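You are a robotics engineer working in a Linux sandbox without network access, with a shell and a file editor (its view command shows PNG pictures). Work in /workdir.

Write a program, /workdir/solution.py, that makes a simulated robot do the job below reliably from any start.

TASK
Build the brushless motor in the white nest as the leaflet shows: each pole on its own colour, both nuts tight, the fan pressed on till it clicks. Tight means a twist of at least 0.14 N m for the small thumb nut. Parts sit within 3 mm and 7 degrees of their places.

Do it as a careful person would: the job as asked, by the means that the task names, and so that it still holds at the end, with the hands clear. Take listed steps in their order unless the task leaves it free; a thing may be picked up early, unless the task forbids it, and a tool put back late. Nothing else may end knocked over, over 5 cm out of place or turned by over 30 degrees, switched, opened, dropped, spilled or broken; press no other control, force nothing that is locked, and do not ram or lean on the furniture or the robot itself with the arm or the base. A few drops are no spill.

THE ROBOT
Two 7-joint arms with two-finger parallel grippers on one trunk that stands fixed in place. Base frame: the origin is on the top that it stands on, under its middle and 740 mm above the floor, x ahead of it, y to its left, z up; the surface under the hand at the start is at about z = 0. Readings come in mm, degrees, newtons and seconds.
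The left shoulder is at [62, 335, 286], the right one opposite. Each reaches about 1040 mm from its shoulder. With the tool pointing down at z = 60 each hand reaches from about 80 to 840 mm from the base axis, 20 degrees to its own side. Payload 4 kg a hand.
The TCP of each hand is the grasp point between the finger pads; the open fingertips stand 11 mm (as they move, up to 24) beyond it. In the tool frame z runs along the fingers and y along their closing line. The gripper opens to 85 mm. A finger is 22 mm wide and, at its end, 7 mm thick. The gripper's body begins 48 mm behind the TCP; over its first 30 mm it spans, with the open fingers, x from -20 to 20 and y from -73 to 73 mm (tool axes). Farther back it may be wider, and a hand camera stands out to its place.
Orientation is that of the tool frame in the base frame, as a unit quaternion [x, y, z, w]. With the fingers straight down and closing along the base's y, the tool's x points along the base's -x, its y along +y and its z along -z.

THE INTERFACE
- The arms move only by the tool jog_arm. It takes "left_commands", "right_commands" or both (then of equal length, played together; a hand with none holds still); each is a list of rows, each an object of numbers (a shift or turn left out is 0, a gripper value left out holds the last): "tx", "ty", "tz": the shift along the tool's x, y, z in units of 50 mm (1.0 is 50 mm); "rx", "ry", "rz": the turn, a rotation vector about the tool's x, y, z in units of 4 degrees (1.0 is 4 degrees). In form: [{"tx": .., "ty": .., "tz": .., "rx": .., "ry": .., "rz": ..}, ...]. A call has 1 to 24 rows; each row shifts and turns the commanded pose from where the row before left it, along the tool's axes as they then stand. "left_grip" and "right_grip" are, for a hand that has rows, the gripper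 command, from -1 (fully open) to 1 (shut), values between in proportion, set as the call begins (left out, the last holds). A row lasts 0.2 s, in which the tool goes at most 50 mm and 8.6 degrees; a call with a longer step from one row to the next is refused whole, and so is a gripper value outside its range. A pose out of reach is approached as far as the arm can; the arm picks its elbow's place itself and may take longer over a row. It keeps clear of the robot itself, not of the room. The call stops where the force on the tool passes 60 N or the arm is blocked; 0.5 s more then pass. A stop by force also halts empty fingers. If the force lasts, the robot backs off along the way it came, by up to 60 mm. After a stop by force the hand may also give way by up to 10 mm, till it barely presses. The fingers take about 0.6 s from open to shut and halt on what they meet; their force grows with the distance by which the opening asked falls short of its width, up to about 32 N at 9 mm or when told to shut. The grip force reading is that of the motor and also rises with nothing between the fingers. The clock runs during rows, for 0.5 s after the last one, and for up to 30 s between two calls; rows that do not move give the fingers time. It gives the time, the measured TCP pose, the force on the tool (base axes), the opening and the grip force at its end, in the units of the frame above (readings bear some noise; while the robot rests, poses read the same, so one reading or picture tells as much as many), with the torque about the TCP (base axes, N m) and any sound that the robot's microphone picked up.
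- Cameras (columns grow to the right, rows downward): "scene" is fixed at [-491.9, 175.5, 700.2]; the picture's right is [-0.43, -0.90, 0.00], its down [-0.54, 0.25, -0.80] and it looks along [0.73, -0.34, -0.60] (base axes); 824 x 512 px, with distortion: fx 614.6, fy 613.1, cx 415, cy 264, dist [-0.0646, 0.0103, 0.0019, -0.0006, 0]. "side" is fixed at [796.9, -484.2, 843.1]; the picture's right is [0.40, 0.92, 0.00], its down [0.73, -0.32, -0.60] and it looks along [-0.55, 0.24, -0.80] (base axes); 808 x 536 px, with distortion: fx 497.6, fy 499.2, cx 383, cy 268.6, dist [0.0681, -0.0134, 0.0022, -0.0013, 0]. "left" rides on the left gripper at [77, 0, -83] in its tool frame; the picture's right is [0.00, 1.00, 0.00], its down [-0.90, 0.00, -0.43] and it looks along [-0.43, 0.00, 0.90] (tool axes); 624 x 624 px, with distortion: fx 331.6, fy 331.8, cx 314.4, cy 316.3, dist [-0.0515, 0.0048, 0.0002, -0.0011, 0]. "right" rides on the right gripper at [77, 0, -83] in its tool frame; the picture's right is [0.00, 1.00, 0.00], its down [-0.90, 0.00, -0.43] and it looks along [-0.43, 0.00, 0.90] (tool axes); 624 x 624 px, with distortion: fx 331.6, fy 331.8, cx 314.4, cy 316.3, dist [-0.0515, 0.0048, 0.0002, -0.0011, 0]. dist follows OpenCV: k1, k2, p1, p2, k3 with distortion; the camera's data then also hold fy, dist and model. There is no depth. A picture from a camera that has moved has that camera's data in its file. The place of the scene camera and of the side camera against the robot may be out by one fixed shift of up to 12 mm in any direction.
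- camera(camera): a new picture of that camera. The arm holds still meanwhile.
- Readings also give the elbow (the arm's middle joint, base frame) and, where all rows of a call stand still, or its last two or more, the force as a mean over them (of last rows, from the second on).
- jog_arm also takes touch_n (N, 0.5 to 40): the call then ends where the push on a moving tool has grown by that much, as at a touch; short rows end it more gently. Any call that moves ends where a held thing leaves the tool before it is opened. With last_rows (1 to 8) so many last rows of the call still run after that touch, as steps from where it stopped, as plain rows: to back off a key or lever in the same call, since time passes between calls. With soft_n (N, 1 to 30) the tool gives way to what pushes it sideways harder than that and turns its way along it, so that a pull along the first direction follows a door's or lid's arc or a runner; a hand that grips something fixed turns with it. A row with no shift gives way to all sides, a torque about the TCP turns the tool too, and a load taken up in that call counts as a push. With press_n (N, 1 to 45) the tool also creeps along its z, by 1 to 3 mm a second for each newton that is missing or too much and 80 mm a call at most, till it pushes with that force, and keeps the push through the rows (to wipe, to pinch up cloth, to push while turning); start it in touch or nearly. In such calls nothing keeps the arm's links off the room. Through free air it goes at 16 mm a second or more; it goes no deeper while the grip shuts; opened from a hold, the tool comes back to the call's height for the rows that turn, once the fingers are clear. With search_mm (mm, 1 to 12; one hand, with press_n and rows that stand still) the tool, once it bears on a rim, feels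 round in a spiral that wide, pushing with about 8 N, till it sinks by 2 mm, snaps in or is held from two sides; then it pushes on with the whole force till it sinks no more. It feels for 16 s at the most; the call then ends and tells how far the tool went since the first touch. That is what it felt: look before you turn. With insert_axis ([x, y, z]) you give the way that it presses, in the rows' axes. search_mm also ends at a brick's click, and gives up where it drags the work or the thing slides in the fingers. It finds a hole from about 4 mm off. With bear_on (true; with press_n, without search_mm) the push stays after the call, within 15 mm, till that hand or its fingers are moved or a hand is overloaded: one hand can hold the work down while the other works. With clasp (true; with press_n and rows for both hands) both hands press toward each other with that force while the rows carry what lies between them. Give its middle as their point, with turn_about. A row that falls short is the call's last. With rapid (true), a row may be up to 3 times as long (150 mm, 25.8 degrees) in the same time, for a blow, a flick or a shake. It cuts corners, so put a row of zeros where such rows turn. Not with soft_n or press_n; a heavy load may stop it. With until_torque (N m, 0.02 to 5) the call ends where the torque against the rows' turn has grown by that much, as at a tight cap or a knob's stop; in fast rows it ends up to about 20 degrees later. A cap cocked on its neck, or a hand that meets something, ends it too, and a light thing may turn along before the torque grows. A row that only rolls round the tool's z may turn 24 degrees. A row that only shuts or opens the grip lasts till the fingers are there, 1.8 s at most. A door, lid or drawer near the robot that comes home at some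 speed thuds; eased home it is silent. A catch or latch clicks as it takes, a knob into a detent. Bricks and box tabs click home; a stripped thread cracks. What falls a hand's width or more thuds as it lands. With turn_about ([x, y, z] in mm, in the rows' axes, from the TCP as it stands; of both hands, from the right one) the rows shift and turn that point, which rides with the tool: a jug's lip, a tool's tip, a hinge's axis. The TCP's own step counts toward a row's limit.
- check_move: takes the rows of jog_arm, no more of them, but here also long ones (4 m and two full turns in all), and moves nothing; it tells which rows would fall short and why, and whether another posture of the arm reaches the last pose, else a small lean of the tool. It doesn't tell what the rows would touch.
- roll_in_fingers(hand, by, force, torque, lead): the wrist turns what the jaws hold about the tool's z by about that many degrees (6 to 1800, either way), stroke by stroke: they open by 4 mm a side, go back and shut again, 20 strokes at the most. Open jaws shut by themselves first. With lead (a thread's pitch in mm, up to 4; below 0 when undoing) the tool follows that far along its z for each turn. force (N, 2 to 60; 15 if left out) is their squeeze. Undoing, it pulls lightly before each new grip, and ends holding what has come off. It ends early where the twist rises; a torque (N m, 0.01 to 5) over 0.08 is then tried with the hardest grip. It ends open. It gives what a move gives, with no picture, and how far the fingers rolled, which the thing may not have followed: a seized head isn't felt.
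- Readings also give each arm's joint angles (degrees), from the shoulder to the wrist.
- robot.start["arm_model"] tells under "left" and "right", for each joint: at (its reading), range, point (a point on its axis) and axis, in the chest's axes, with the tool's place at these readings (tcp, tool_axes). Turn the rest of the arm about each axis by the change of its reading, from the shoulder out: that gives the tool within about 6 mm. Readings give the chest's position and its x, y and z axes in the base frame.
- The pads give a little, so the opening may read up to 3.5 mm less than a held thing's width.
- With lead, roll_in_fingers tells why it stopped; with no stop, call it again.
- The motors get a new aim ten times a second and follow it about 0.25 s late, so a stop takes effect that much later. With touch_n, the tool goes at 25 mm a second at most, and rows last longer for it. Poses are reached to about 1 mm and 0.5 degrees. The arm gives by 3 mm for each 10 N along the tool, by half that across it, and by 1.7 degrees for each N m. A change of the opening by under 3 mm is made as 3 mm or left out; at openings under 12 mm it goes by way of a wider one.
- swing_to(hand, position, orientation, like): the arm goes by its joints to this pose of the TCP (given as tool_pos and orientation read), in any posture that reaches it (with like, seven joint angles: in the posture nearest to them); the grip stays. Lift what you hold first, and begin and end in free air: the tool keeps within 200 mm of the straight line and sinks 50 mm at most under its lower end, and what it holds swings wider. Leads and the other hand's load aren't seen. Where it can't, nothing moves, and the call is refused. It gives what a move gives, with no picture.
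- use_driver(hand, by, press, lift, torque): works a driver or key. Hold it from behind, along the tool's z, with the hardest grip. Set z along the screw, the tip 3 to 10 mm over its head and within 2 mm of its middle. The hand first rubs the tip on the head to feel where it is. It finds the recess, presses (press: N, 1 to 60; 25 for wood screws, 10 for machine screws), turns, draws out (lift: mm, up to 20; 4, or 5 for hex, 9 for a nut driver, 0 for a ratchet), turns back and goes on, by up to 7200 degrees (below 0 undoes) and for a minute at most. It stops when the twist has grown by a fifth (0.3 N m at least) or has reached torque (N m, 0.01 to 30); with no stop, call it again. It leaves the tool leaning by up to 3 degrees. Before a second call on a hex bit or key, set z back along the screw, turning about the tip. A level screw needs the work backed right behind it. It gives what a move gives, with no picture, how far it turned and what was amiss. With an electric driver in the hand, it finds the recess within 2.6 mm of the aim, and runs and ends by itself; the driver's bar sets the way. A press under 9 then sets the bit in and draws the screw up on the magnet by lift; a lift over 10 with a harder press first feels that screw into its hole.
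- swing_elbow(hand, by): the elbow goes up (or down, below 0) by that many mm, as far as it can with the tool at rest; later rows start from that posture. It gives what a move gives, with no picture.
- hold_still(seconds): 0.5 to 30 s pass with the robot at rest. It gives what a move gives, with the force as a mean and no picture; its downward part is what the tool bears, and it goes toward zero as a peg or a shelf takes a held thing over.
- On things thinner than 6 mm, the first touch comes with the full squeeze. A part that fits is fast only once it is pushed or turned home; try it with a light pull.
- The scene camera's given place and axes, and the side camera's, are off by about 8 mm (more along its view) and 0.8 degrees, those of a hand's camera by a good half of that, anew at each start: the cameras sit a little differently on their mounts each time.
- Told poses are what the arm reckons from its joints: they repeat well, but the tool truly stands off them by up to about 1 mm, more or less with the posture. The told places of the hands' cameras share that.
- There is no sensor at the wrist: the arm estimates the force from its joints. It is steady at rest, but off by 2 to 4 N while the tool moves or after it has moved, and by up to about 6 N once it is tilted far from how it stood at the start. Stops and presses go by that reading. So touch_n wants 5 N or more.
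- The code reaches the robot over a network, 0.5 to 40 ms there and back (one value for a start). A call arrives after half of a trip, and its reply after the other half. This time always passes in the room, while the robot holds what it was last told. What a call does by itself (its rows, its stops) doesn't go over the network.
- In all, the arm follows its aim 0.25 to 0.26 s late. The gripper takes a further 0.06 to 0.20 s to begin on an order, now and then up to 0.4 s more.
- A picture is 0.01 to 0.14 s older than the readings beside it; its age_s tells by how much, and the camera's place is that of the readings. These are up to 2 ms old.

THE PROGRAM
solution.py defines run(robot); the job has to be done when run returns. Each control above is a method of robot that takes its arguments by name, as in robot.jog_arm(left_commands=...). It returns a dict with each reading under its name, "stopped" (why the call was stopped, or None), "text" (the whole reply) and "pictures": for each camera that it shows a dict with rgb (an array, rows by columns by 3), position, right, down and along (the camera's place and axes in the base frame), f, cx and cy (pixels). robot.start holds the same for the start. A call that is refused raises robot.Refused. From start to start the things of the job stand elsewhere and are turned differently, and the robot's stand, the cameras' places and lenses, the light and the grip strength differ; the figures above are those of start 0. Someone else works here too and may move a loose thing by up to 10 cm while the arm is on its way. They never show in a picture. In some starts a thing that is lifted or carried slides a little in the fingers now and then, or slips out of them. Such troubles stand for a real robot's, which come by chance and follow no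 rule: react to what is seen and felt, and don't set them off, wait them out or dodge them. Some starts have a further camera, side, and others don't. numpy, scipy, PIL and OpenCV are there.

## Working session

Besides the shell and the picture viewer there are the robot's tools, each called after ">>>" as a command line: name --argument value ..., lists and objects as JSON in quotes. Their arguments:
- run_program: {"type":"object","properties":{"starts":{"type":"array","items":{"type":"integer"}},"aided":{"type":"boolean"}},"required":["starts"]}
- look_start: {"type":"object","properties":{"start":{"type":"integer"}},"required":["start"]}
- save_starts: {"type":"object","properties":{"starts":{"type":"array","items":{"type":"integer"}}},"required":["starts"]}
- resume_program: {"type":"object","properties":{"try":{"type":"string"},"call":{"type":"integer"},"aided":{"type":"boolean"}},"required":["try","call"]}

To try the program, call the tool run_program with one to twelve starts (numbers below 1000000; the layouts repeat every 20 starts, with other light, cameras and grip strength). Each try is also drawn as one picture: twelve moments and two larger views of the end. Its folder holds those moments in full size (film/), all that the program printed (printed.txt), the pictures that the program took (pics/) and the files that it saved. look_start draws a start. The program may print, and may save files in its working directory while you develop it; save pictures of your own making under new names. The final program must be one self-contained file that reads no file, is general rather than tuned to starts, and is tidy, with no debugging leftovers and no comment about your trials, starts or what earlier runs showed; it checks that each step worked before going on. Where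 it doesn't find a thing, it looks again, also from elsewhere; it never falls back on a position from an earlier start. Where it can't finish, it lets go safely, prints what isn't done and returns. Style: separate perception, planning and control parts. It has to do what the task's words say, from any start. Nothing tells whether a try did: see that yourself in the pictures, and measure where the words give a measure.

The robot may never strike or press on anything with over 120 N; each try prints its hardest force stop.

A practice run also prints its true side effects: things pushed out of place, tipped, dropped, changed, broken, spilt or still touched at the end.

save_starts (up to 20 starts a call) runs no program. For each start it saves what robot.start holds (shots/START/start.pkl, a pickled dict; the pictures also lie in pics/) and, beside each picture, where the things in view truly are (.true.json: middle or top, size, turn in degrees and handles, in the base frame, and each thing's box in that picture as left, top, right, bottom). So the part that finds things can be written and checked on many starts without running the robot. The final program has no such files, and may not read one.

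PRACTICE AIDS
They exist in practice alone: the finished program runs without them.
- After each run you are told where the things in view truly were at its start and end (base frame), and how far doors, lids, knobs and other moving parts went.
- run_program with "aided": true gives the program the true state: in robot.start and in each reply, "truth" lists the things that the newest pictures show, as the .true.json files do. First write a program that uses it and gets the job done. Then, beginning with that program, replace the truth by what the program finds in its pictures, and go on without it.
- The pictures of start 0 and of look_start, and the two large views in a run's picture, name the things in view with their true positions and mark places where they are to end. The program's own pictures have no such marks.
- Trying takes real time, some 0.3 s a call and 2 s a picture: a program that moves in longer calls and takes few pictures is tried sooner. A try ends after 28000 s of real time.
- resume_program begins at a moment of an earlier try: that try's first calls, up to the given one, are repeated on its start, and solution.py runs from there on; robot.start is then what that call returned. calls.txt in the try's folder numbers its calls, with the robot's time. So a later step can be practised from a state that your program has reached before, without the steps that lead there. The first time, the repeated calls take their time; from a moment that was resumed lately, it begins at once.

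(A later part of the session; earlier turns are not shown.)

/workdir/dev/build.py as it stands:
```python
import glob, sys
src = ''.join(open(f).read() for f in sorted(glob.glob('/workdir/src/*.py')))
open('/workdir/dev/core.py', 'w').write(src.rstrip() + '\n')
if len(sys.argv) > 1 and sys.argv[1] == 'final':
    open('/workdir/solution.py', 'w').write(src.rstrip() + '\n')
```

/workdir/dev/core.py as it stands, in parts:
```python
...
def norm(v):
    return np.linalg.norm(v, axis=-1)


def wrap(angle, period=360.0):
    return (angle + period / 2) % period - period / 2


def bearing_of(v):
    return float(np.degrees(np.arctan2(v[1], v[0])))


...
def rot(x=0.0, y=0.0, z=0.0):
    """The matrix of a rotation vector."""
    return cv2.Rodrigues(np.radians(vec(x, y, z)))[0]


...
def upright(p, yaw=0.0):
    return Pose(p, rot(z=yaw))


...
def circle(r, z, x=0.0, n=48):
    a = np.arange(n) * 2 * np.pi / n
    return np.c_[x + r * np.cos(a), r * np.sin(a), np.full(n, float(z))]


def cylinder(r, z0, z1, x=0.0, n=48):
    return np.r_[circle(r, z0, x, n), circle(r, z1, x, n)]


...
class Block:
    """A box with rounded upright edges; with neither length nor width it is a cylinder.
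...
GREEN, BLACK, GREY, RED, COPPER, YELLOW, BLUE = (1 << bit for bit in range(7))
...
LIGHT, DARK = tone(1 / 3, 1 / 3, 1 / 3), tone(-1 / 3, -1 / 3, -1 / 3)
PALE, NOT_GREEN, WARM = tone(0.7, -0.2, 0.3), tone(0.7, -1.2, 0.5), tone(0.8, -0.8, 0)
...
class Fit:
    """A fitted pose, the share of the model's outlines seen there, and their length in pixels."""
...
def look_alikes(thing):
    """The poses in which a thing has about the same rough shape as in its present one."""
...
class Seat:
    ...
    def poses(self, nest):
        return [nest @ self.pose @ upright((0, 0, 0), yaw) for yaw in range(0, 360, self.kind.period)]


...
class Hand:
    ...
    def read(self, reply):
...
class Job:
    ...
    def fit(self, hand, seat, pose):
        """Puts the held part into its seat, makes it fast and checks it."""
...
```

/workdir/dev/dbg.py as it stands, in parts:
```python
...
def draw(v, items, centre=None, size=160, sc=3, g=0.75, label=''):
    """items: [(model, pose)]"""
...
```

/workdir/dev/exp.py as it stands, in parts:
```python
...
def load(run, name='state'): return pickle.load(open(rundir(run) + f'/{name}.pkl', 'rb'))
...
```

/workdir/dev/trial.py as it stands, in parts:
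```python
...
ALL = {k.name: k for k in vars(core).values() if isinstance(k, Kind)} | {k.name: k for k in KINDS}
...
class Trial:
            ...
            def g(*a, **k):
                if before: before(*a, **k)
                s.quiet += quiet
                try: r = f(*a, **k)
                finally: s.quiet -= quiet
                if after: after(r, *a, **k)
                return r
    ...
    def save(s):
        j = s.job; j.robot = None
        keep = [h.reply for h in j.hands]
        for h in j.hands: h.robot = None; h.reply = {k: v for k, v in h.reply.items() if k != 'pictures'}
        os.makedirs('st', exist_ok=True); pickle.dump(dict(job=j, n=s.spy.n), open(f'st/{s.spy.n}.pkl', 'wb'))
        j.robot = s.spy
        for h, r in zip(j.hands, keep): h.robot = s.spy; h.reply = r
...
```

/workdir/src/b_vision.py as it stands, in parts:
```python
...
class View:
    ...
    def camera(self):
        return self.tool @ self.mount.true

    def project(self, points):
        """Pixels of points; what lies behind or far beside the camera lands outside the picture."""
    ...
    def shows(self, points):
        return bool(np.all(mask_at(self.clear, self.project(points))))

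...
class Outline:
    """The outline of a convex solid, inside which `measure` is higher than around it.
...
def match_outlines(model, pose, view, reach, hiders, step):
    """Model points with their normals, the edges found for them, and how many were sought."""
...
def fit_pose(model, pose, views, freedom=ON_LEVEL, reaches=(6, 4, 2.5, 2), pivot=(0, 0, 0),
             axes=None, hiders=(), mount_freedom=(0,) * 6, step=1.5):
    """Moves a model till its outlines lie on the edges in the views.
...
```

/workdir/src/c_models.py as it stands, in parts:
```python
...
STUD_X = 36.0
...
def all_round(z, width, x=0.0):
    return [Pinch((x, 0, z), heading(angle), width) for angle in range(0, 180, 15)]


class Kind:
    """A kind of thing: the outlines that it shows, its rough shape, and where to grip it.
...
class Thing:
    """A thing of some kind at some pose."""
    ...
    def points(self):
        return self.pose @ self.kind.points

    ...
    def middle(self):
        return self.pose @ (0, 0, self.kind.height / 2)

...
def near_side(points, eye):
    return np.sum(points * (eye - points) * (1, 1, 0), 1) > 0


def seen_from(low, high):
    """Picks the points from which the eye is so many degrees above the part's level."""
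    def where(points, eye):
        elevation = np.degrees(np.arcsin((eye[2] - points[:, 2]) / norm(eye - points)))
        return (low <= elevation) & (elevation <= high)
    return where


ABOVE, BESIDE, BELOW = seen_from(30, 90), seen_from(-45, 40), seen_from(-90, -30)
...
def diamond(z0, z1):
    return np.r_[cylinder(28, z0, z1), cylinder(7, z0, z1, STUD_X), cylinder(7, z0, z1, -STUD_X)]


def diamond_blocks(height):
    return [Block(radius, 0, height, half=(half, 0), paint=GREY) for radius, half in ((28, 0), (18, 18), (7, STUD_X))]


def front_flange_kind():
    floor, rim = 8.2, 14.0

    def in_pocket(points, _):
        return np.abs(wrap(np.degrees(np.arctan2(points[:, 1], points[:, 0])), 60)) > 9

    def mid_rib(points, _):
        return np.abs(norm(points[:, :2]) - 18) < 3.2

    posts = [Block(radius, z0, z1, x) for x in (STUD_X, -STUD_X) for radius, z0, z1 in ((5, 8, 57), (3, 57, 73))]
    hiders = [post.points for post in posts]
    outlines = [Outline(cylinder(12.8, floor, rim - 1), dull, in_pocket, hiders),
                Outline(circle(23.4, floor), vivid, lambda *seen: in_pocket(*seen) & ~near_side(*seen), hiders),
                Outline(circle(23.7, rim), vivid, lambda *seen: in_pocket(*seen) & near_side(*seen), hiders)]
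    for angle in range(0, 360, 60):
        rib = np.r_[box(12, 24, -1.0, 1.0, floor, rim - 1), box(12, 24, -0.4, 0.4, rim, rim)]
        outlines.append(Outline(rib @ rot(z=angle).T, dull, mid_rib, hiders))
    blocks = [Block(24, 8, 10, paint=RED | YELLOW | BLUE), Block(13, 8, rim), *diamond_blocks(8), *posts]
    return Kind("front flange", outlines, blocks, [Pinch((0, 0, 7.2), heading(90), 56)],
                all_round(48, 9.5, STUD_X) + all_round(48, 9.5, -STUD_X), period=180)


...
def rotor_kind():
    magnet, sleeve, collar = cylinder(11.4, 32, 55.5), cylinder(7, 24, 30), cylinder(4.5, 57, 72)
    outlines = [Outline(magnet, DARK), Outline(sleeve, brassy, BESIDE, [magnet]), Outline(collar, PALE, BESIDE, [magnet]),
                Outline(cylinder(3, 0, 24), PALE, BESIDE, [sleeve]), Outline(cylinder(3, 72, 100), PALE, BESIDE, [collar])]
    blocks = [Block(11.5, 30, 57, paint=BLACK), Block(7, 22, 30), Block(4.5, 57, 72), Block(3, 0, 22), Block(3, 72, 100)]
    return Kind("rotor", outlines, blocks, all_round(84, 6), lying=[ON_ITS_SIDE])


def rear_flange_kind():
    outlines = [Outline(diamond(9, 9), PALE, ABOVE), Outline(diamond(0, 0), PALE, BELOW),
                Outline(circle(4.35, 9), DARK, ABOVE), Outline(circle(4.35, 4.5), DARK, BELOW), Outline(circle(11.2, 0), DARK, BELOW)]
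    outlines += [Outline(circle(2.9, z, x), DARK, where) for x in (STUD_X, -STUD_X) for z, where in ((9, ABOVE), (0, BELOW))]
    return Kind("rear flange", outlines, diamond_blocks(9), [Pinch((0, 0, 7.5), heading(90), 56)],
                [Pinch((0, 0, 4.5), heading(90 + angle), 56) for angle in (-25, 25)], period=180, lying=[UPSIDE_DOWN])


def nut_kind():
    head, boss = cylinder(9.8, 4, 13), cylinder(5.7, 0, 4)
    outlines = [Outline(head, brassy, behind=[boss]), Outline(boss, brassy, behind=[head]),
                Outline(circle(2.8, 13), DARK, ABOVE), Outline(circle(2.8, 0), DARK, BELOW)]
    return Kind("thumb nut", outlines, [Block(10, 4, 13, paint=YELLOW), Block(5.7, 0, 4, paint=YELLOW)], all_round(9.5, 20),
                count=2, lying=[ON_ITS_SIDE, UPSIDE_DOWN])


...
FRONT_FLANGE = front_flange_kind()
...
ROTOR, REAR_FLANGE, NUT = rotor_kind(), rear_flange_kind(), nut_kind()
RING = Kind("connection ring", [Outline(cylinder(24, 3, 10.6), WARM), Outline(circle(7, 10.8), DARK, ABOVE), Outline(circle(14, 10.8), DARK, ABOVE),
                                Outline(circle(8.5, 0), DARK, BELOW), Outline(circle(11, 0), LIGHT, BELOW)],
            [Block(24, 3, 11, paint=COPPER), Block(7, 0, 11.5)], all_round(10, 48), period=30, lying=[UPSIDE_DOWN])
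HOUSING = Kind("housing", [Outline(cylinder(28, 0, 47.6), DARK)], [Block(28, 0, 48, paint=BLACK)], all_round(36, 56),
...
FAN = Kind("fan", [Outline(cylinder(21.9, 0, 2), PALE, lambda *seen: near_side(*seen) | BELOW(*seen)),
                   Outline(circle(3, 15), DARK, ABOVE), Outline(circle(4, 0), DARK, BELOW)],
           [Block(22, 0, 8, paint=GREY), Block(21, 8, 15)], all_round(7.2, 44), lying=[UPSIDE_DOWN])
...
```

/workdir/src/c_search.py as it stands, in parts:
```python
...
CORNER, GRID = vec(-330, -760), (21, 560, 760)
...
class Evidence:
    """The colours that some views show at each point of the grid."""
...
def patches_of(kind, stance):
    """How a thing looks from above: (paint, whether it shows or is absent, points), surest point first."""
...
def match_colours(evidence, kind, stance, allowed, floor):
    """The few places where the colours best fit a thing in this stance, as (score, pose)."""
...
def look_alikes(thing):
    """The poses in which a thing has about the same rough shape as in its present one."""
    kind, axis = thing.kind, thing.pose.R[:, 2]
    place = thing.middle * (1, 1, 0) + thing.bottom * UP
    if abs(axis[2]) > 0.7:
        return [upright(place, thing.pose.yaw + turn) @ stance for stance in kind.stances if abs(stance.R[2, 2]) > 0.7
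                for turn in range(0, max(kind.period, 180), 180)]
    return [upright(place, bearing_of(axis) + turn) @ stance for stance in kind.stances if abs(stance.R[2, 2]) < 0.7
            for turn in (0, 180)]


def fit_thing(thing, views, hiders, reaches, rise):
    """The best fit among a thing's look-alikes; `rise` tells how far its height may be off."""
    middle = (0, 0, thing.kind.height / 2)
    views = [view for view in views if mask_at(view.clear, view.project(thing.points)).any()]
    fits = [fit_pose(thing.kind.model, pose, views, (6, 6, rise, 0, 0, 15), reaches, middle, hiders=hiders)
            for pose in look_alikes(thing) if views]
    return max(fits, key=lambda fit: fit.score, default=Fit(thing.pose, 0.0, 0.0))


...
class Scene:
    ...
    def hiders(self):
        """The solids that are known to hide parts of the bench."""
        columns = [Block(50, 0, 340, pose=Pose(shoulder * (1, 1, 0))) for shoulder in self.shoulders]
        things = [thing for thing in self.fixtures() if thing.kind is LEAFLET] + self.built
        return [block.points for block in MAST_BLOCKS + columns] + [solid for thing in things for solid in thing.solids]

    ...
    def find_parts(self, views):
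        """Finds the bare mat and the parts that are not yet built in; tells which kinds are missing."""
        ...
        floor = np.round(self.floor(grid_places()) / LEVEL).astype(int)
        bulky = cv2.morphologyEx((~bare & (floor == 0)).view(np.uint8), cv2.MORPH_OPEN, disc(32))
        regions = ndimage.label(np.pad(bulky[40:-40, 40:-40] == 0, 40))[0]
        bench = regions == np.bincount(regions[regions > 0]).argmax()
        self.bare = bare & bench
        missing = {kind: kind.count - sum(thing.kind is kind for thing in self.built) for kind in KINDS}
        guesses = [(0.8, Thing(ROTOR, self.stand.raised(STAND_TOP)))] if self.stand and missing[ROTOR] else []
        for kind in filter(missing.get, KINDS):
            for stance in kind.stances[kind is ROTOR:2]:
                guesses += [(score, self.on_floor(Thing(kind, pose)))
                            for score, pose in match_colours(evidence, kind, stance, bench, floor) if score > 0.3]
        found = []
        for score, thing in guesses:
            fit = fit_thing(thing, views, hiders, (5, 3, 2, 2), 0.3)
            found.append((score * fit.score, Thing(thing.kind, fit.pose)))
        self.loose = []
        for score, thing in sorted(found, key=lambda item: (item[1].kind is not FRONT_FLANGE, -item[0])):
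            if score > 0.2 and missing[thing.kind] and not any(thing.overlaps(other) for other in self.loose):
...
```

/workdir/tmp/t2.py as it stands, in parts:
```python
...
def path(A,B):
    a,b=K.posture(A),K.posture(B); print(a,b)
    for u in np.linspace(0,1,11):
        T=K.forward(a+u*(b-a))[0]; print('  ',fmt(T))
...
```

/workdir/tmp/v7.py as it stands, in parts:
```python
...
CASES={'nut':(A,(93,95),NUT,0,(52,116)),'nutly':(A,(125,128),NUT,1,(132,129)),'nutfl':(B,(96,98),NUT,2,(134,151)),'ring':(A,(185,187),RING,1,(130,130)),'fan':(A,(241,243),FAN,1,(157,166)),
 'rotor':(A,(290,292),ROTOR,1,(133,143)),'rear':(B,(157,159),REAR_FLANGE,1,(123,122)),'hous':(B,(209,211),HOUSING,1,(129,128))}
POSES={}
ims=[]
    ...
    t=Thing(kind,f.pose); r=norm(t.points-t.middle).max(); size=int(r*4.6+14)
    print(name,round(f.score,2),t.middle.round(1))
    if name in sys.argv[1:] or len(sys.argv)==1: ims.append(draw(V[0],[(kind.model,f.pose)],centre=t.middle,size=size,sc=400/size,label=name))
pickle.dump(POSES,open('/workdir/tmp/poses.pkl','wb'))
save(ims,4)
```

View /workdir/tmp/a.png

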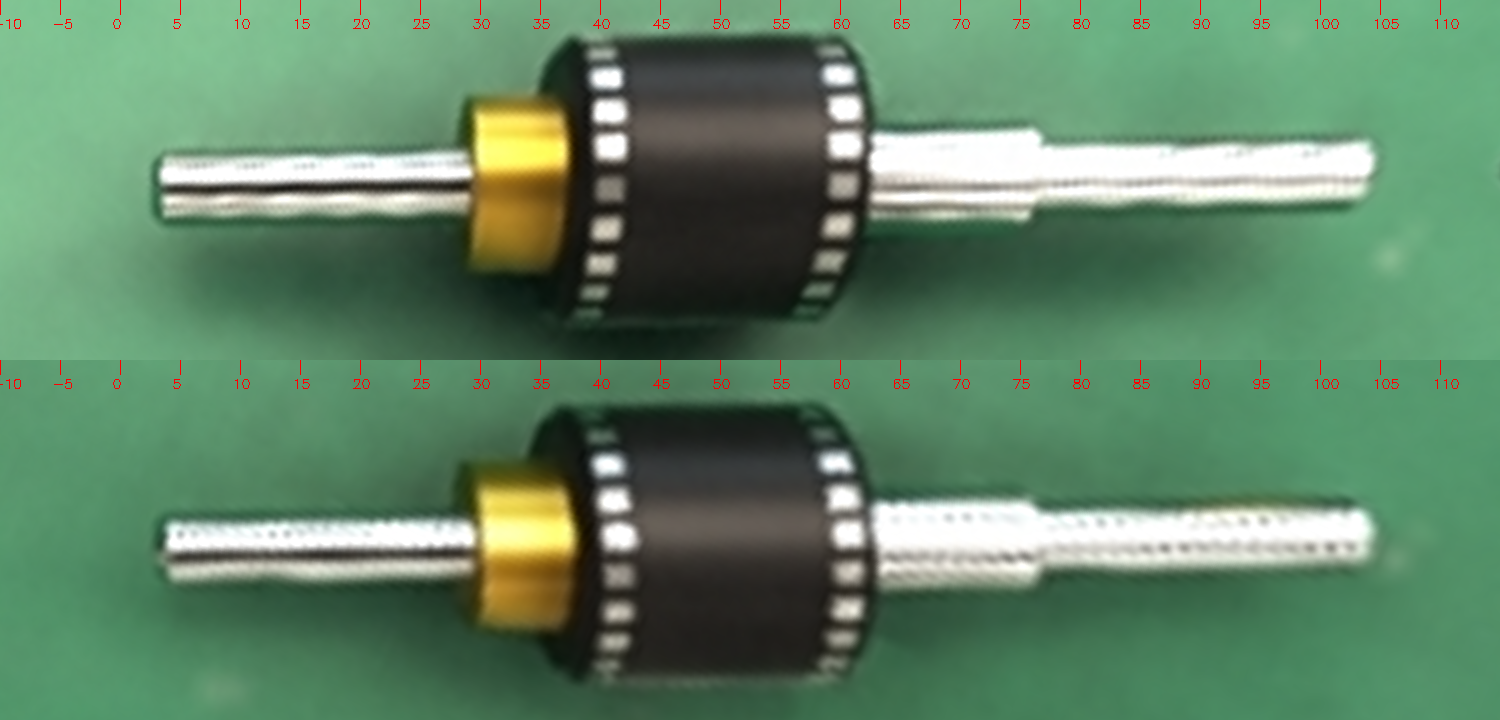

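```bash
cd /workdir && python3 - <<'EOF'
p='src/c_models.py'; s=open(p).read()
s=s.replace("cylinder(11.4, 32, 55.5), cylinder(7, 24, 30), cylinder(4.5, 57, 72)","cylinder(11.4, 33, 55.5), cylinder(7, 26, 33), cylinder(3.9, 56, 72.5)")
s=s.replace("Outline(cylinder(3, 0, 24), PALE, BESIDE, [sleeve]), Outline(cylinder(3, 72, 100), PALE, BESIDE, [collar])","Outline(cylinder(2.7, 0, 28), PALE, BESIDE, [sleeve]), Outline(cylinder(2.7, 70, 100), PALE, BESIDE, [collar])")
s=s.replace("[Block(11.5, 30, 57, paint=BLACK), Block(7, 22, 30), Block(4.5, 57, 72), Block(3, 0, 22), Block(3, 72, 100)]","[Block(11.5, 33, 56, paint=BLACK), Block(7, 26, 33), Block(4.2, 56, 72.5), Block(3, 0, 26), Block(3, 72.5, 100)]")
open(p,'w').write(s)
EOF
python3 dev/build.py
cat >> dev/dbg.py <<'EOF'
def residuals(model, items, reach=2.5):
    """items: [(view, pose, hiders)] -> per outline: n, share found, median offset mm, share within .9px"""
    out = []
    for k, o in enumerate(model):
        offs, n, near = [], 0, 0
        for v, pose, *hid in items:
            P, N, E, c = match_outlines([o], pose, v, reach, hid[0] if hid else (), 1.5); n += c
            if len(P):
                W = pose @ P; e = np.sum((E - v.project(W)) * N, 1); near += np.sum(abs(e) < .9)
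                offs += list(e * ((v.camera.inv @ W)[:, 2] / v.lens[0, 0]))
        if n: out.append(f'{k}: n{n} f{len(offs)/n:.2f} ok{near/n:.2f} {np.median(offs) if offs else 0:+.2f}')
    return ' | '.join(out)
EOF
sed -i 's/    print(name,round(f.score,2),t.middle.round(1))/    print(name,round(f.score,2),t.middle.round(1),residuals(kind.model,[(v,f.pose) for v in V]))/' tmp/v7.py; python3 tmp/v7.py
cat > tmp/v9.py <<'EOF'
import sys; sys.path.insert(0,'/workdir/dev')
from trial import *
import collections
D=collections.defaultdict(list)
for run in sys.argv[2:]:
    d=pickle.load(open(f'/workdir/runs/{run}/shots.pkl','rb')); S={v.n:v for v in d['shots']}
    best={}
    for f in d['fits']:
        if f['name'] in sys.argv[1].split(',') and (f['n'] not in best or f['score']>best[f['n']]['score']): best[f['n']]=f
    for n,f in best.items():
        k=ALL[f['name']]; g=fit_pose(k.model,f['pose'],[S[n]],(3,3,0.3,0,0,5),(3,2.5,2),hiders=f['hiders'])
        D[f['name'],'look' if f['who'] in('fit_thing','<listcomp>') else f['who']].append((S[n],g.pose,f['hiders'],g.score))
for key,items in D.items(): print(key,np.round([i[3] for i in items],2),residuals(ALL[key[0]].model,[i[:3] for i in items]))
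EOF
python3 tmp/v9.py "thumb nut,fan,connection ring,rear flange,rotor,bearing" 030_start81 030_start84 031_start86 031_start88
```

```text
nut 0.55 [ 477.  -209.3    6.7] 0: n154 f0.99 ok0.51 +0.24 | 2: n39 f1.00 ok0.54 -0.30
nutly 0.67 [ 189.2 -258.7    9.9] 0: n103 f0.96 ok0.66 -0.31 | 1: n34 f1.00 ok0.65 -0.05
nutfl 0.68 [176.2  23.9   6.7] 0: n158 f1.00 ok0.73 +0.11 | 3: n42 f1.00 ok0.36 +0.41
ring 0.57 [184.3 210.    6.1] 0: n364 f0.91 ok0.51 -0.34 | 3: n128 f1.00 ok0.52 +0.38 | 4: n165 f1.00 ok0.73 +0.25
fan 0.79 [520.1 387.2   7.7] 0: n330 f1.00 ok0.88 +0.14 | 2: n60 f0.87 ok0.28 -0.86
rotor 0.48 [473.8  62.2  11.3] 0: n230 f0.77 ok0.59 -0.13 | 1: n61 f0.21 ok0.13 -0.41 | 2: n76 f0.84 ok0.42 -0.22 | 3: n144 f0.78 ok0.38 -0.46 | 4: n118 f0.96 ok0.61 -0.37
rear 0.66 [586.9 343.3   5.1] 1: n499 f1.00 ok1.00 +0.09 | 3: n62 f1.00 ok0.18 +0.79 | 4: n164 f0.91 ok0.06 +1.23 | 6: n43 f1.00 ok0.12 +0.85 | 8: n41 f1.00 ok0.12 +0.88
hous 0.96 [409.2 517.5  27.5] 0: n512 f0.98 ok0.96 -0.05
('rotor', 'look') [0.79 0.84 0.83 0.84] 0: n190 f0.92 ok0.85 +0.01 | 4: n32 f0.91 ok0.66 -0.07
('rotor', 'measure_load') [0.92 0.86 0.92 0.93 0.66 0.7  0.71 0.67] 0: n900 f0.91 ok0.83 -0.00 | 2: n71 f0.48 ok0.11 -0.53 | 4: n28 f0.39 ok0.21 +0.07
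('rotor', 'check_seat') [0. 0.] 
('connection ring', 'look') [0.86 0.79 0.81 0.68 0.85] 0: n996 f0.96 ok0.93 +0.00 | 1: n279 f1.00 ok1.00 -0.02 | 2: n557 f0.79 ok0.45 -0.38
('connection ring', 'measure_load') [0.79 0.71 0.7  0.63 0.71 0.67 0.72 0.43] 0: n1560 f0.84 ok0.77 +0.01 | 1: n581 f0.84 ok0.76 +0.03 | 2: n1168 f0.73 ok0.48 -0.15
('connection ring', 'check_seat') [0.7  0.65] 0: n324 f0.88 ok0.66 -0.03 | 1: n46 f1.00 ok1.00 -0.00 | 2: n160 f1.00 ok0.62 -0.38
('bearing', 'look') [1.   0.99 1.   1.  ] 0: n279 f1.00 ok1.00 -0.22 | 1: n164 f1.00 ok1.00 +0.02
('bearing', 'measure_load') [1.   1.   0.99 1.   0.99 0.99 1.   0.92] 0: n670 f0.97 ok0.97 -0.10 | 1: n432 f1.00 ok0.99 -0.02
('bearing', 'check_seat') [0.91 0.5 ] 0: n92 f0.89 ok0.67 +0.00 | 1: n36 f1.00 ok0.64 -0.15
('rear flange', 'look') [1.   0.97 1.   1.  ] 0: n1078 f1.00 ok1.00 +0.02 | 2: n140 f1.00 ok1.00 -0.05 | 5: n95 f1.00 ok0.96 -0.09 | 7: n94 f1.00 ok0.91 -0.13
('rear flange', 'measure_load') [1.   0.81 0.98 0.98 1.   1.   1.   0.24] 0: n2198 f0.89 ok0.88 +0.01 | 2: n366 f0.88 ok0.86 +0.00 | 5: n248 f0.90 ok0.89 -0.04 | 7: n252 f0.91 ok0.83 -0.06
('rear flange', 'check_seat') [0.78 0.71] 0: n521 f0.81 ok0.75 +0.01 | 2: n71 f0.87 ok0.77 -0.03 | 5: n27 f0.93 ok0.74 -0.05 | 7: n28 f0.86 ok0.54 +0.03
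('thumb nut', 'look') [0.81 0.79 0.87 0.8  0.8  0.78 0.92 0.91 0.95] 0: n753 f0.99 ok0.81 +0.04 | 2: n195 f1.00 ok0.97 -0.13
('thumb nut', 'measure_load') [0.79 0.49 0.7  0.54 0.96 0.61 0.8  0.69 0.97 0.77 0.69 0.68 1.   0.68 0.79 0.22 0.9  0.82] 0: n1112 f0.95 ok0.69 -0.13 | 1: n26 f1.00 ok0.73 +0.22 | 2: n494 f0.83 ok0.75 -0.04
('thumb nut', 'check_seat') [0.56 0.77 0.84] 0: n283 f0.99 ok0.72 -0.17 | 2: n41 f1.00 ok0.68 +0.08
('fan', 'look') [0.75 0.64 0.75] 0: n214 f1.00 ok0.94 +0.03 | 1: n69 f0.00 ok0.00 +0.00
('fan', 'measure_load') [0.7  0.49 0.62 0.6 ] 0: n355 f0.93 ok0.82 +0.01 | 1: n123 f0.00 ok0.00 +0.00
('fan', 'check_seat') [0.81] 0: n88 f0.88 ok0.80 -0.00
```

```bash
cd /workdir && python3 - <<'EOF'
p='src/c_models.py'; s=open(p).read()
s=s.replace("outlines = [Outline(magnet, DARK), Outline(sleeve, brassy, BESIDE, [magnet]), Outline(collar, PALE, BESIDE, [magnet]),",
"outlines = [Outline(magnet, DARK, seen_from(40, 90)), Outline(magnet, NOT_GREEN, BESIDE, [sleeve, collar]),\n                Outline(sleeve, brassy, BESIDE, [magnet]), Outline(collar, PALE, BESIDE, [magnet]),")
s=s.replace("Outline(circle(4.35, 4.5), DARK, BELOW), Outline(circle(11.2, 0), DARK, BELOW)]","Outline(circle(5.1, 4.5), DARK, BELOW), Outline(circle(12.3, 0), DARK, BELOW)]")
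s=s.replace("[Outline(circle(2.9, z, x), DARK, where) for x in (STUD_X, -STUD_X) for z, where in ((9, ABOVE), (0, BELOW))]","[Outline(circle(r, z, x), DARK, where) for x in (STUD_X, -STUD_X) for r, z, where in ((2.9, 9, ABOVE), (3.7, 0, BELOW))]")
s=s.replace("Outline(circle(2.8, 13), DARK, ABOVE), Outline(circle(2.8, 0), DARK, BELOW)","Outline(circle(2.7, 13), DARK, ABOVE), Outline(circle(3.1, 0), DARK, BELOW)")
s=s.replace("Outline(circle(14, 10.8), DARK, ABOVE)","Outline(circle(13.6, 10.8), DARK, ABOVE)")
s=s.replace("Outline(circle(8.5, 0), DARK, BELOW), Outline(circle(11, 0), LIGHT, BELOW)","Outline(circle(8.9, 0), DARK, BELOW), Outline(circle(11.2, 0), LIGHT, BELOW)")
s=s.replace("Outline(circle(3, 15), DARK, ABOVE), Outline(circle(4, 0), DARK, BELOW)]","Outline(circle(3.1, 1), DARK, BELOW)]")
open(p,'w').write(s)
EOF
python3 dev/build.py
python3 - <<'EOF'
import re
s=open('/workdir/tmp/v7.py').read()
s=s.replace("'rotor':(A,(290,292),ROTOR,1,(133,143))","'rotor':(A,(290,292),ROTOR,1,(129,139))")
s=s.replace("pickle.dump(POSES","""if 'up' in sys.argv:
    d=pickle.load(open('/workdir/runs/030_start81/shots.pkl','rb')); S={v.n:v for v in d['shots']}
    for name in ('fan','connection ring','thumb nut'):
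        f=max([f for f in d['fits'] if f['name']==name and f['who'] in ('fit_thing','<listcomp>')],key=lambda f:f['score']); k=ALL[name]; t=Thing(k,f['pose']); size=int(norm(t.points-t.middle).max()*4.6+14)
        ims.append(draw(S[f['n']],[(k.model,f['pose'])],centre=t.middle,size=size,sc=400/size,label=name))
pickle.dump(POSES""")
open('/workdir/tmp/v7.py','w').write(s)
EOF
python3 tmp/v7.py rotor ring fan rear nutfl up
```

```text
nut 0.58 [ 476.9 -209.3    6.7] 0: n154 f0.99 ok0.53 +0.26 | 2: n38 f1.00 ok0.66 -0.16
nutly 0.67 [ 189.2 -258.7    9.9] 0: n103 f0.96 ok0.66 -0.31 | 1: n34 f1.00 ok0.65 -0.05
nutfl 0.65 [176.2  23.8   6.7] 0: n158 f1.00 ok0.72 +0.14 | 3: n47 f0.98 ok0.43 +0.12
ring 0.62 [184.1 209.9   6.2] 0: n364 f0.92 ok0.48 -0.44 | 3: n134 f1.00 ok0.69 -0.01 | 4: n168 f1.00 ok0.86 -0.03
fan 0.89 [520.2 387.2   7.6] 0: n330 f1.00 ok0.89 +0.16 | 1: n46 f1.00 ok0.87 -0.01
rotor 0.58 [473.9  58.9  11.1] 1: n166 f0.80 ok0.68 -0.17 | 2: n59 f0.92 ok0.58 -0.27 | 3: n75 f0.92 ok0.47 -0.53 | 4: n142 f0.99 ok0.49 -0.41 | 5: n117 f1.00 ok0.64 -0.41
rear 0.98 [586.9 343.4   5.1] 1: n499 f1.00 ok1.00 +0.08 | 3: n73 f1.00 ok0.89 +0.04 | 4: n179 f1.00 ok0.97 +0.18 | 6: n53 f1.00 ok0.91 +0.19 | 8: n55 f0.91 ok0.87 +0.24
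hous 0.96 [409.2 517.5  27.5] 0: n512 f0.98 ok0.96 -0.05
```

View /workdir/tmp/a.png

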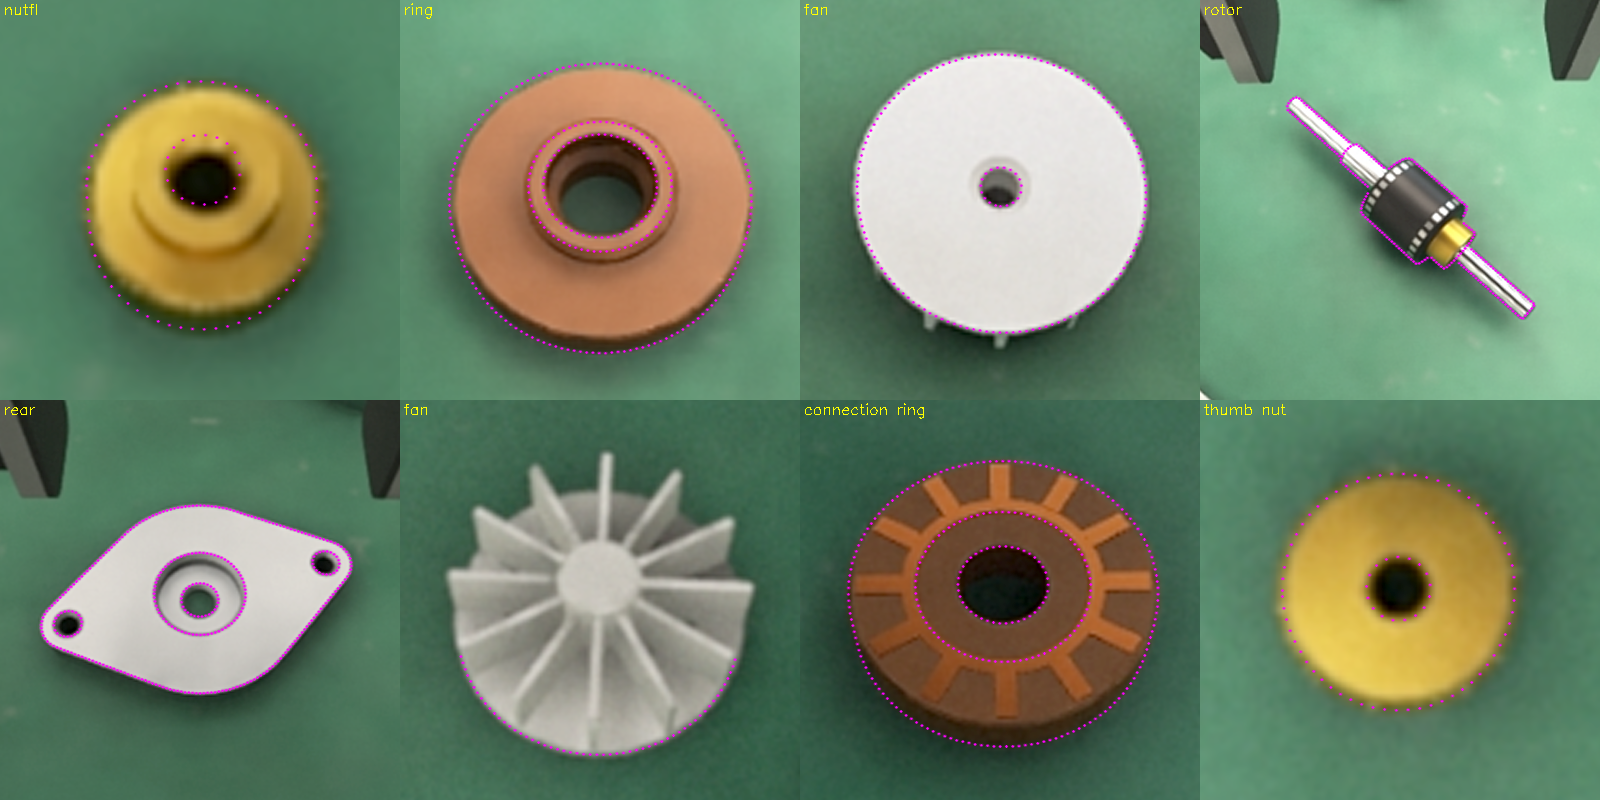

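```bash
cd /workdir && python3 - <<'EOF'
p='src/c_models.py'; s=open(p).read()
s=s.replace("cylinder(3.9, 56, 72.5)","cylinder(3.6, 56, 72.5)").replace("cylinder(2.7, 0, 28)","cylinder(2.45, 0, 28)").replace("cylinder(2.7, 70, 100)","cylinder(2.45, 70, 100)")
s=s.replace("Outline(circle(3.1, 0), DARK, BELOW)]\n    return Kind(\"thumb","Outline(circle(2.6, 0.8), DARK, BELOW)]\n    return Kind(\"thumb")
s=s.replace("cylinder(24, 3, 10.6), WARM","cylinder(23.9, 3.8, 10.6), WARM").replace("Block(24, 3, 11, paint=COPPER), Block(7, 0, 11.5)","Block(24, 4, 11.5, paint=COPPER), Block(11.5, 0, 4)")
open(p,'w').write(s)
EOF
python3 dev/build.py; python3 tmp/v7.py x | grep "ring\|rotor\|nutfl"
cat > tmp/v10.py <<'EOF'
import sys; sys.path.insert(0,'/workdir/dev')
from trial import *
P=pickle.load(open('/workdir/tmp/poses.pkl','rb'))
cases=[]
for run in ('030_start81','030_start84','031_start86','031_start88'):
    d=pickle.load(open(f'/workdir/runs/{run}/shots.pkl','rb')); S={v.n:v for v in d['shots']}; best={}
    for f in d['fits']:
        if f['who'] in ('fit_thing','<listcomp>') and f['name'] in ('fan','connection ring','thumb nut','rear flange') and (f['n'] not in best or f['score']>best[f['n']]['score']): best[f['n']]=f
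    cases+=[('up',S[n],Thing(ALL[f['name']],f['pose'])) for n,f in best.items()]
    extra={'031_start86':[('nut',NUT,93,95),('nutly',NUT,125,128),('ring',RING,185,187),('fan',FAN,241,243),('rotor',ROTOR,290,292)],'031_start88':[('nutfl',NUT,96,98),('rear',REAR_FLANGE,157,159)]}
    for name,k,*ns in extra.get(run,[]): cases+=[(name,S[n],Thing(k,P[name])) for n in ns]
for name,v,t in sorted(cases,key=lambda c:c[2].kind.name):
    out=[]
    for pose in look_alikes(t):
        f=fit_pose(t.kind.model,pose,[v],(6,6,0.3,0,0,15),(12,8,5,3,2),(0,0,t.kind.height/2))
        same=f.pose.R[:,2]@t.pose.R[:,2]>0
        out.append((not same,f"{f.score:.2f}/{f.length:.0f}"))
    print(t.kind.name[:9],name,'TRUE',[o[1] for o in out if not o[0]],'FALSE',[o[1] for o in out if o[0]])
EOF
python3 tmp/v10.py
```

```text
nutfl 0.66 [176.2  23.9   6.6] 0: n158 f1.00 ok0.75 +0.10 | 3: n39 f0.97 ok0.28 +0.61
ring 0.75 [184.1 210.1   6.5] 0: n361 f0.92 ok0.68 -0.14 | 3: n134 f1.00 ok0.74 -0.02 | 4: n169 f1.00 ok0.90 -0.05
rotor 0.8 [473.9  59.   11.7] 1: n170 f0.79 ok0.66 -0.18 | 2: n60 f0.93 ok0.62 -0.33 | 3: n73 f0.92 ok0.85 -0.22 | 4: n142 f1.00 ok0.92 -0.20 | 5: n116 f1.00 ok0.91 -0.24
connectio up TRUE ['0.91/544'] FALSE ['0.32/532']
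connectio up TRUE ['0.87/555'] FALSE ['0.30/540']
connectio up TRUE ['0.91/560'] FALSE ['0.31/546']
connectio up TRUE ['0.69/579'] FALSE ['0.34/567']
connectio up TRUE ['0.82/483'] FALSE ['0.35/472']
connectio ring TRUE ['0.93/537'] FALSE ['0.44/548']
connectio ring TRUE ['0.83/454'] FALSE ['0.39/465']
fan up TRUE ['1.00/111'] FALSE ['0.33/318']
fan up TRUE ['0.86/98'] FALSE ['0.46/260']
fan fan TRUE ['1.00/306'] FALSE ['0.71/98']
fan fan TRUE ['0.99/260'] FALSE ['0.73/84']
fan up TRUE ['1.00/111'] FALSE ['0.28/320']
rear flan up TRUE ['1.00/537'] FALSE ['0.59/714']
rear flan up TRUE ['0.97/546'] FALSE ['0.58/730']
rear flan up TRUE ['1.00/576'] FALSE ['0.59/768']
rear flan up TRUE ['1.00/452'] FALSE ['0.58/604']
rear flan rear TRUE ['0.98/698'] FALSE ['0.80/525']
rear flan rear TRUE ['0.98/596'] FALSE ['0.80/448']
rotor rotor TRUE ['0.79/464'] FALSE ['0.34/456']
rotor rotor TRUE ['0.86/376'] FALSE ['0.61/374']
thumb nut up TRUE ['0.83/166'] FALSE ['0.57/160']
thumb nut up TRUE ['0.83/159'] FALSE ['0.43/154']
thumb nut up TRUE ['0.86/166'] FALSE ['0.51/160']
thumb nut up TRUE ['0.83/166'] FALSE ['0.67/160']
thumb nut up TRUE ['0.77/165'] FALSE ['0.44/160']
thumb nut up TRUE ['0.83/162'] FALSE ['0.35/138']
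thumb nut up TRUE ['0.92/132'] FALSE ['0.45/120']
thumb nut nut TRUE ['0.52/160'] FALSE ['0.49/156']
thumb nut nut TRUE ['0.73/128'] FALSE ['0.45/124']
thumb nut nutly TRUE ['0.66/111'] FALSE ['0.55/110']
thumb nut nutly TRUE ['0.71/93'] FALSE ['0.46/94']
thumb nut up TRUE ['0.93/156'] FALSE ['0.50/132']
thumb nut up TRUE ['0.95/141'] FALSE ['0.40/134']
thumb nut nutfl TRUE ['0.66/160'] FALSE ['0.76/165']
thumb nut nutfl TRUE ['0.66/135'] FALSE ['0.75/138']Traceback (most recent call last):
  File "/workdir/tmp/v7.py", line 29, in <module>
    save(ims,4)
    ~~~~^^^^^^^
  File "/workdir/dev/dbg.py", line 25, in save
    def save(ims, cols, name='/workdir/tmp/a.png'): cv2.imwrite(name, tile(list(ims), min(cols, len(ims)))[..., ::-1])
                                                                      ~~~~^^^^^^^^^^^^^^^^^^^^^^^^^^^^^^^^
  File "/workdir/dev/dbg.py", line 21, in tile
    h = max(i.shape[0] for i in ims); w = max(i.shape[1] for i in ims)
ValueError: max() iterable argument is empty
```

```bash
cd /workdir && cat > tmp/v11.py <<'EOF'
import sys; sys.path.insert(0,'/workdir/dev')
from trial import *
P=pickle.load(open('/workdir/tmp/poses.pkl','rb'))['nutfl']
S={v.n:v for v in pickle.load(open(f'/workdir/runs/031_start88/shots.pkl','rb'))['shots']}
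V=[S[96],S[98]]
def test(o): 
    r=residuals([o],[(v,P) for v in V]); return float(r.split('ok')[1].split()[0]),r
print(sorted([(test(Outline(circle(r,z),DARK))[0],r,z) for r in (2.4,2.7,3,3.3,3.6) for z in (-1,0,1,2,3,4)],reverse=True)[:5])
print(sorted([(test(Outline(circle(r,z),LIGHT,near_side))[0],r,z) for r in (5,5.4,5.7,6,6.3,6.6) for z in (-1,0,1,2,3,4)],reverse=True)[:5])
print(sorted([(test(Outline(cylinder(r,z,z1),brassy))[0],r,z,z1) for r in (9.6,9.8,10,10.2) for z in (3,4,5) for z1 in (11,12,13)],reverse=True)[:5])
t=Thing(NUT,P)
save([draw(v,m,centre=t.middle,size=60,sc=6,g=1) for v in V for m in ([],[(NUT.model,P)])],4)
EOF
python3 tmp/v11.py
```

```text
[(0.78, 3, 3), (0.74, 3.3, 2), (0.72, 3.3, 3), (0.66, 3, 4), (0.63, 3.6, 2)]
[(0.85, 5.7, 4), (0.79, 6, 3), (0.79, 6, 2), (0.77, 6.3, 1), (0.75, 5.7, 3)]
[(0.83, 10.2, 5, 11), (0.81, 10, 4, 12), (0.78, 10.2, 4, 11), (0.77, 10, 4, 11), (0.76, 10, 5, 12)]
```

View /workdir/tmp/a.png

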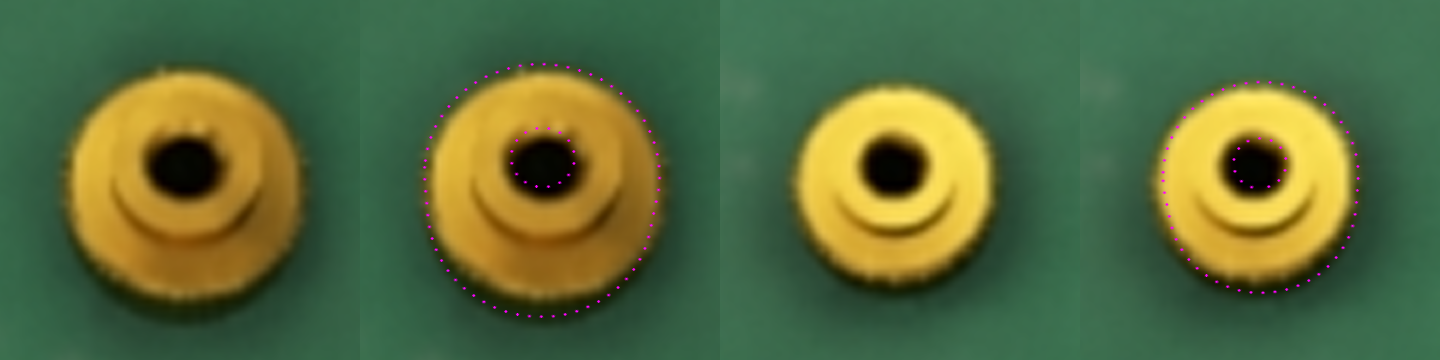

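```bash
cd /workdir && python3 - <<'EOF'
p='src/c_models.py'; s=open(p).read()
s=s.replace('''Outline(circle(2.6, 0.8), DARK, BELOW)]
''','''Outline(circle(3.1, 1.8), DARK, BELOW),
                *(Outline(circle(6.1, z), measure, lambda *seen: BELOW(*seen) & near_side(*seen)) for z, measure in ((1, LIGHT), (4.5, DARK)))]
''')
s=s.replace("head, boss = cylinder(9.8, 4, 13), cylinder(5.7, 0, 4)","head, boss = cylinder(9.9, 4.2, 12.8), cylinder(5.8, 0, 4.2)")
# front flange
s=s.replace('''    def in_pocket(points, _):
        return np.abs(wrap(np.degrees(np.arctan2(points[:, 1], points[:, 0])), 60)) > 9

    def mid_rib(points, _):
        return np.abs(norm(points[:, :2]) - 18) < 3.2
''','''    def in_pocket(points, eye):
        return (np.abs(wrap(np.degrees(np.arctan2(points[:, 1], points[:, 0])), 60)) > 9) & ABOVE(points, eye)

    def mid_rib(points, eye):
        return (np.abs(norm(points[:, :2]) - 18) < 3.2) & ABOVE(points, eye)
''')
s=s.replace('''    blocks = [Block(24, 8, 10, paint=RED | YELLOW | BLUE), Block(13, 8, rim), *diamond_blocks(8), *posts]
''','''    base, not_above = diamond(0, 8), seen_from(-90, 30)
    outlines += [Outline(base, PALE, not_above, [*hiders, cylinder(25, 8, rim)]),
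                 *(Outline(cylinder(4.4, 8, 57, x), PALE, not_above, [base]) for x in (STUD_X, -STUD_X))]
    blocks = [Block(24, 8, 10, paint=RED | YELLOW | BLUE), Block(13, 8, rim), *diamond_blocks(8), *posts]
''')
s=s.replace("all_round(48, 9.5, STUD_X) + all_round(48, 9.5, -STUD_X), period=180)","all_round(48, 9.5, STUD_X) + all_round(48, 9.5, -STUD_X), period=180, lying=[rot(x=111)])")
open(p,'w').write(s)
p='src/c_search.py'; s=open(p).read()
s=s.replace('''    kind, axis = thing.kind, thing.pose.R[:, 2]
''','''    kind, axis = thing.kind, thing.pose.R[:, 2]
    if kind is FRONT_FLANGE and not thing.stands:
        return [thing.pose]
''')
s=s.replace('''            for stance in kind.stances[kind is ROTOR:2]:
''','''            for stance in [stance for stance in kind.stances[kind is ROTOR:2] if stance.tilt < 170]:
''')
open(p,'w').write(s)
EOF
python3 dev/build.py; python3 tmp/v7.py nutfl | grep nut;  python3 tmp/v10.py | grep nut
cat > tmp/v12.py <<'EOF'
import sys; sys.path.insert(0,'/workdir/dev')
from trial import *
for run,n in (('031_start86',371),('031_start88',335)):
    j=pickle.load(open(f'/workdir/runs/{run}/st/{n}.pkl','rb'))['job']; sc=j.scene
    V=[v for v in pickle.load(open(f'/workdir/runs/{run}/shots.pkl','rb'))['shots'] if getattr(v,'tag',None)=='survey']
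    T={}
    for v in V:
        for t in v.truth: T[t['name'],tuple(t['centre'])]=t
    t0=time.time(); miss=sc.find_parts(V); print(run,'missing',[k.name for k in miss],round(time.time()-t0))
    for t in sc.loose:
        if 'pole' not in t.kind.name: print('  ',t.kind.name,t.middle.round(1),round(t.pose.tilt), round(bearing_of(t.pose.R[:,2])) if 20<t.pose.tilt<160 else '')
    pickle.dump(sc,open(f'/workdir/tmp/sc_{run}.pkl','wb'))
EOF
python3 tmp/v12.py
```

```text
nut 0.59 [ 476.9 -209.3    6.7] 0: n156 f0.99 ok0.57 +0.25 | 2: n38 f1.00 ok0.58 -0.17
nutly 0.7 [ 189.1 -258.6   10. ] 0: n101 f0.98 ok0.66 -0.18 | 1: n34 f1.00 ok0.68 -0.11
nutfl 0.77 [176.4  23.6   6.8] 0: n159 f1.00 ok0.72 +0.24 | 3: n46 f1.00 ok0.87 +0.08 | 4: n42 f0.95 ok0.90 +0.12 | 5: n42 f1.00 ok0.71 +0.31
thumb nut up TRUE ['0.81/166'] FALSE ['0.47/238']
thumb nut up TRUE ['0.91/160'] FALSE ['0.42/222']
thumb nut up TRUE ['0.85/166'] FALSE ['0.47/238']
thumb nut up TRUE ['0.77/166'] FALSE ['0.49/238']
thumb nut up TRUE ['0.85/166'] FALSE ['0.31/236']
thumb nut up TRUE ['0.82/158'] FALSE ['0.35/208']
thumb nut up TRUE ['0.94/130'] FALSE ['0.40/182']
thumb nut nut TRUE ['0.51/162'] FALSE ['0.34/231']
thumb nut nut TRUE ['0.73/129'] FALSE ['0.34/183']
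thumb nut nutly TRUE ['0.80/112'] FALSE ['0.48/110']
thumb nut nutly TRUE ['0.75/94'] FALSE ['0.48/94']
thumb nut up TRUE ['0.95/153'] FALSE ['0.34/201']
thumb nut up TRUE ['0.95/142'] FALSE ['0.28/201']
thumb nut nutfl TRUE ['0.81/238'] FALSE ['0.80/166']
thumb nut nutfl TRUE ['0.76/200'] FALSE ['0.84/140']
031_start86 missing [] 15
   front flange [107.3 -22.3  37. ] 0 
   thumb nut [ 478.4 -208.7    6.4] 0 
   fan [520.9 386.3   7.6] 180 
   rear flange [ 50.  159.5   4.9] 0 
   housing [415.7 360.8  24. ] 0 
   bearing [472.3 -89.    3.6] 0 
   connection ring [183.8 210.2   6. ] 180 
   thumb nut [ 192.1 -258.2    9.9] 90 -149
   rotor [473.5  59.8  11.7] 90 -90
031_start88 missing ['front flange'] 10
   bearing [461.8 -25.    3.3] 0 
   thumb nut [177.   23.7   6.2] 0 
   fan [232.6 146.7   7.4] 0 
   thumb nut [490.8 260.1   6.7] 0 
   housing [409.6 518.1  27.5] 90 -16
   rear flange [586.5 343.5   4.1] 180 
   connection ring [381.1 -24.7   6.3] 0 
   rotor [187.6 133.2  10.9] 90 151
```

```bash
cd /workdir && python3 - <<'EOF'
p='src/c_models.py'; s=open(p).read()
s=s.replace("lying=[rot(x=111)]","lying=[rot(y=111) @ rot(z=90)]")
open(p,'w').write(s)
p='src/c_search.py'; s=open(p).read()
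s=s.replace('''    if kind is FRONT_FLANGE and not thing.stands:
        return [thing.pose]
''','')
s=s.replace("return max(fits, key=lambda fit: fit.score, default=Fit(thing.pose, 0.0, 0.0))","return max(fits, key=lambda fit: fit.score ** 2.5 * fit.length, default=Fit(thing.pose, 0.0, 0.0))")
open(p,'w').write(s)
EOF
python3 dev/build.py
cat > tmp/v13.py <<'EOF'
import sys; sys.path.insert(0,'/workdir/dev')
from trial import *
run='031_start88'
sc=pickle.load(open(f'/workdir/runs/{run}/st/335.pkl','rb'))['job'].scene
S=pickle.load(open(f'/workdir/runs/{run}/shots.pkl','rb'))['shots']
V=[v for v in S if getattr(v,'tag',None)=='survey']
ev=Evidence(V,sc.hiders()); k=FRONT_FLANGE; st=k.stances[1]
print([(p,s,len(x)) for p,s,x in patches_of(k,st)])
anywhere = np.pad(np.ones(np.subtract(GRID[1:], 120), bool), 60)
for s,p in match_colours(ev,k,st,anywhere,np.zeros(GRID[1:],int)):
    f=fit_thing(Thing(k,p),V,sc.hiders(),(5,3,2,2),.3); print(round(s,2),Thing(k,p).middle.round(),round(bearing_of(p.R[:,2])),round(f.score,2))
best=max((fit_pose(k.model,upright((269,629,0),y)@st,V,(6,6,.3,0,0,15),(8,5,3,2),(0,0,36)) for y in range(0,360,15)),key=lambda f:f.score)
print(best.score,Thing(k,best.pose).middle,bearing_of(best.pose.R[:,2]),residuals(k.model,[(v,best.pose) for v in V]))
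W=[v for v in S if v.n in (265,267)]+[v for v in V if v.shows(Thing(k,best.pose).points)]
save([draw(v,[(k.model,best.pose)],centre=Thing(k,best.pose).middle,size=260 if i<2 else 130,sc=1.5 if i<2 else 3) for i,v in enumerate(W[:4])],4)
EOF
python3 tmp/v13.py; sed -n 1,40p tmp/u10.py
```

```text
[(104, True, 5), (104, False, 20), (4, True, 40), (4, False, 40)]
0.56 [-114.  646.   16.] 80 0.0
0.53 [-130.  582.   16.] -127 0.03
0.52 [-128. -610.   16.] 80 0.0
0.51 [-212. -214.   16.] 168 0.0
0.3553054662379421 [268.49 630.94  15.73] 166.52470513733024 9: n255 f0.49 ok0.35 -0.27 | 10: n186 f0.74 ok0.39 -0.99 | 11: n183 f0.74 ok0.29 -1.57
import sys,time,collections; sys.path.insert(0,'/workdir/dev')
from off import *
for n in range(60,80):
  V,ts,d,arms=load_raw(n); S=[v for v in V if v.tag=='survey']; t0=time.time()
  sc=Scene(ts.shoulders); sc.nest,sc.leaflet=ts.nest,ts.leaflet
  miss=sc.find_parts(S); out=''
  for th in sc.loose:
    m=min((t for t in ts.loose if t.kind is th.kind),key=lambda t:norm(t.middle-th.middle)); e=th.middle-m.middle
    dy=wrap(th.pose.yaw-m.pose.yaw,th.kind.period) if th.stands and th.kind.period>30 else 0
    if norm(e)>2.5 or abs(dy)>5 or th.stands!=m.stands: out+=f' {th.kind.name}{e.round(1)}{dy:.0f}'
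  print(n,f'{time.time()-t0:.1f}s',(ts.nest.inv@sc.tray).p[:2].round(),[k.name for k in miss] or '',out)
  if n in (76,): 
    cv2.imwrite('tmp/a.png',(sc.bare*200+(sc.floor(grid_places())>0)*100).clip(0,255).astype(np.uint8)[::-1,::-1])
```

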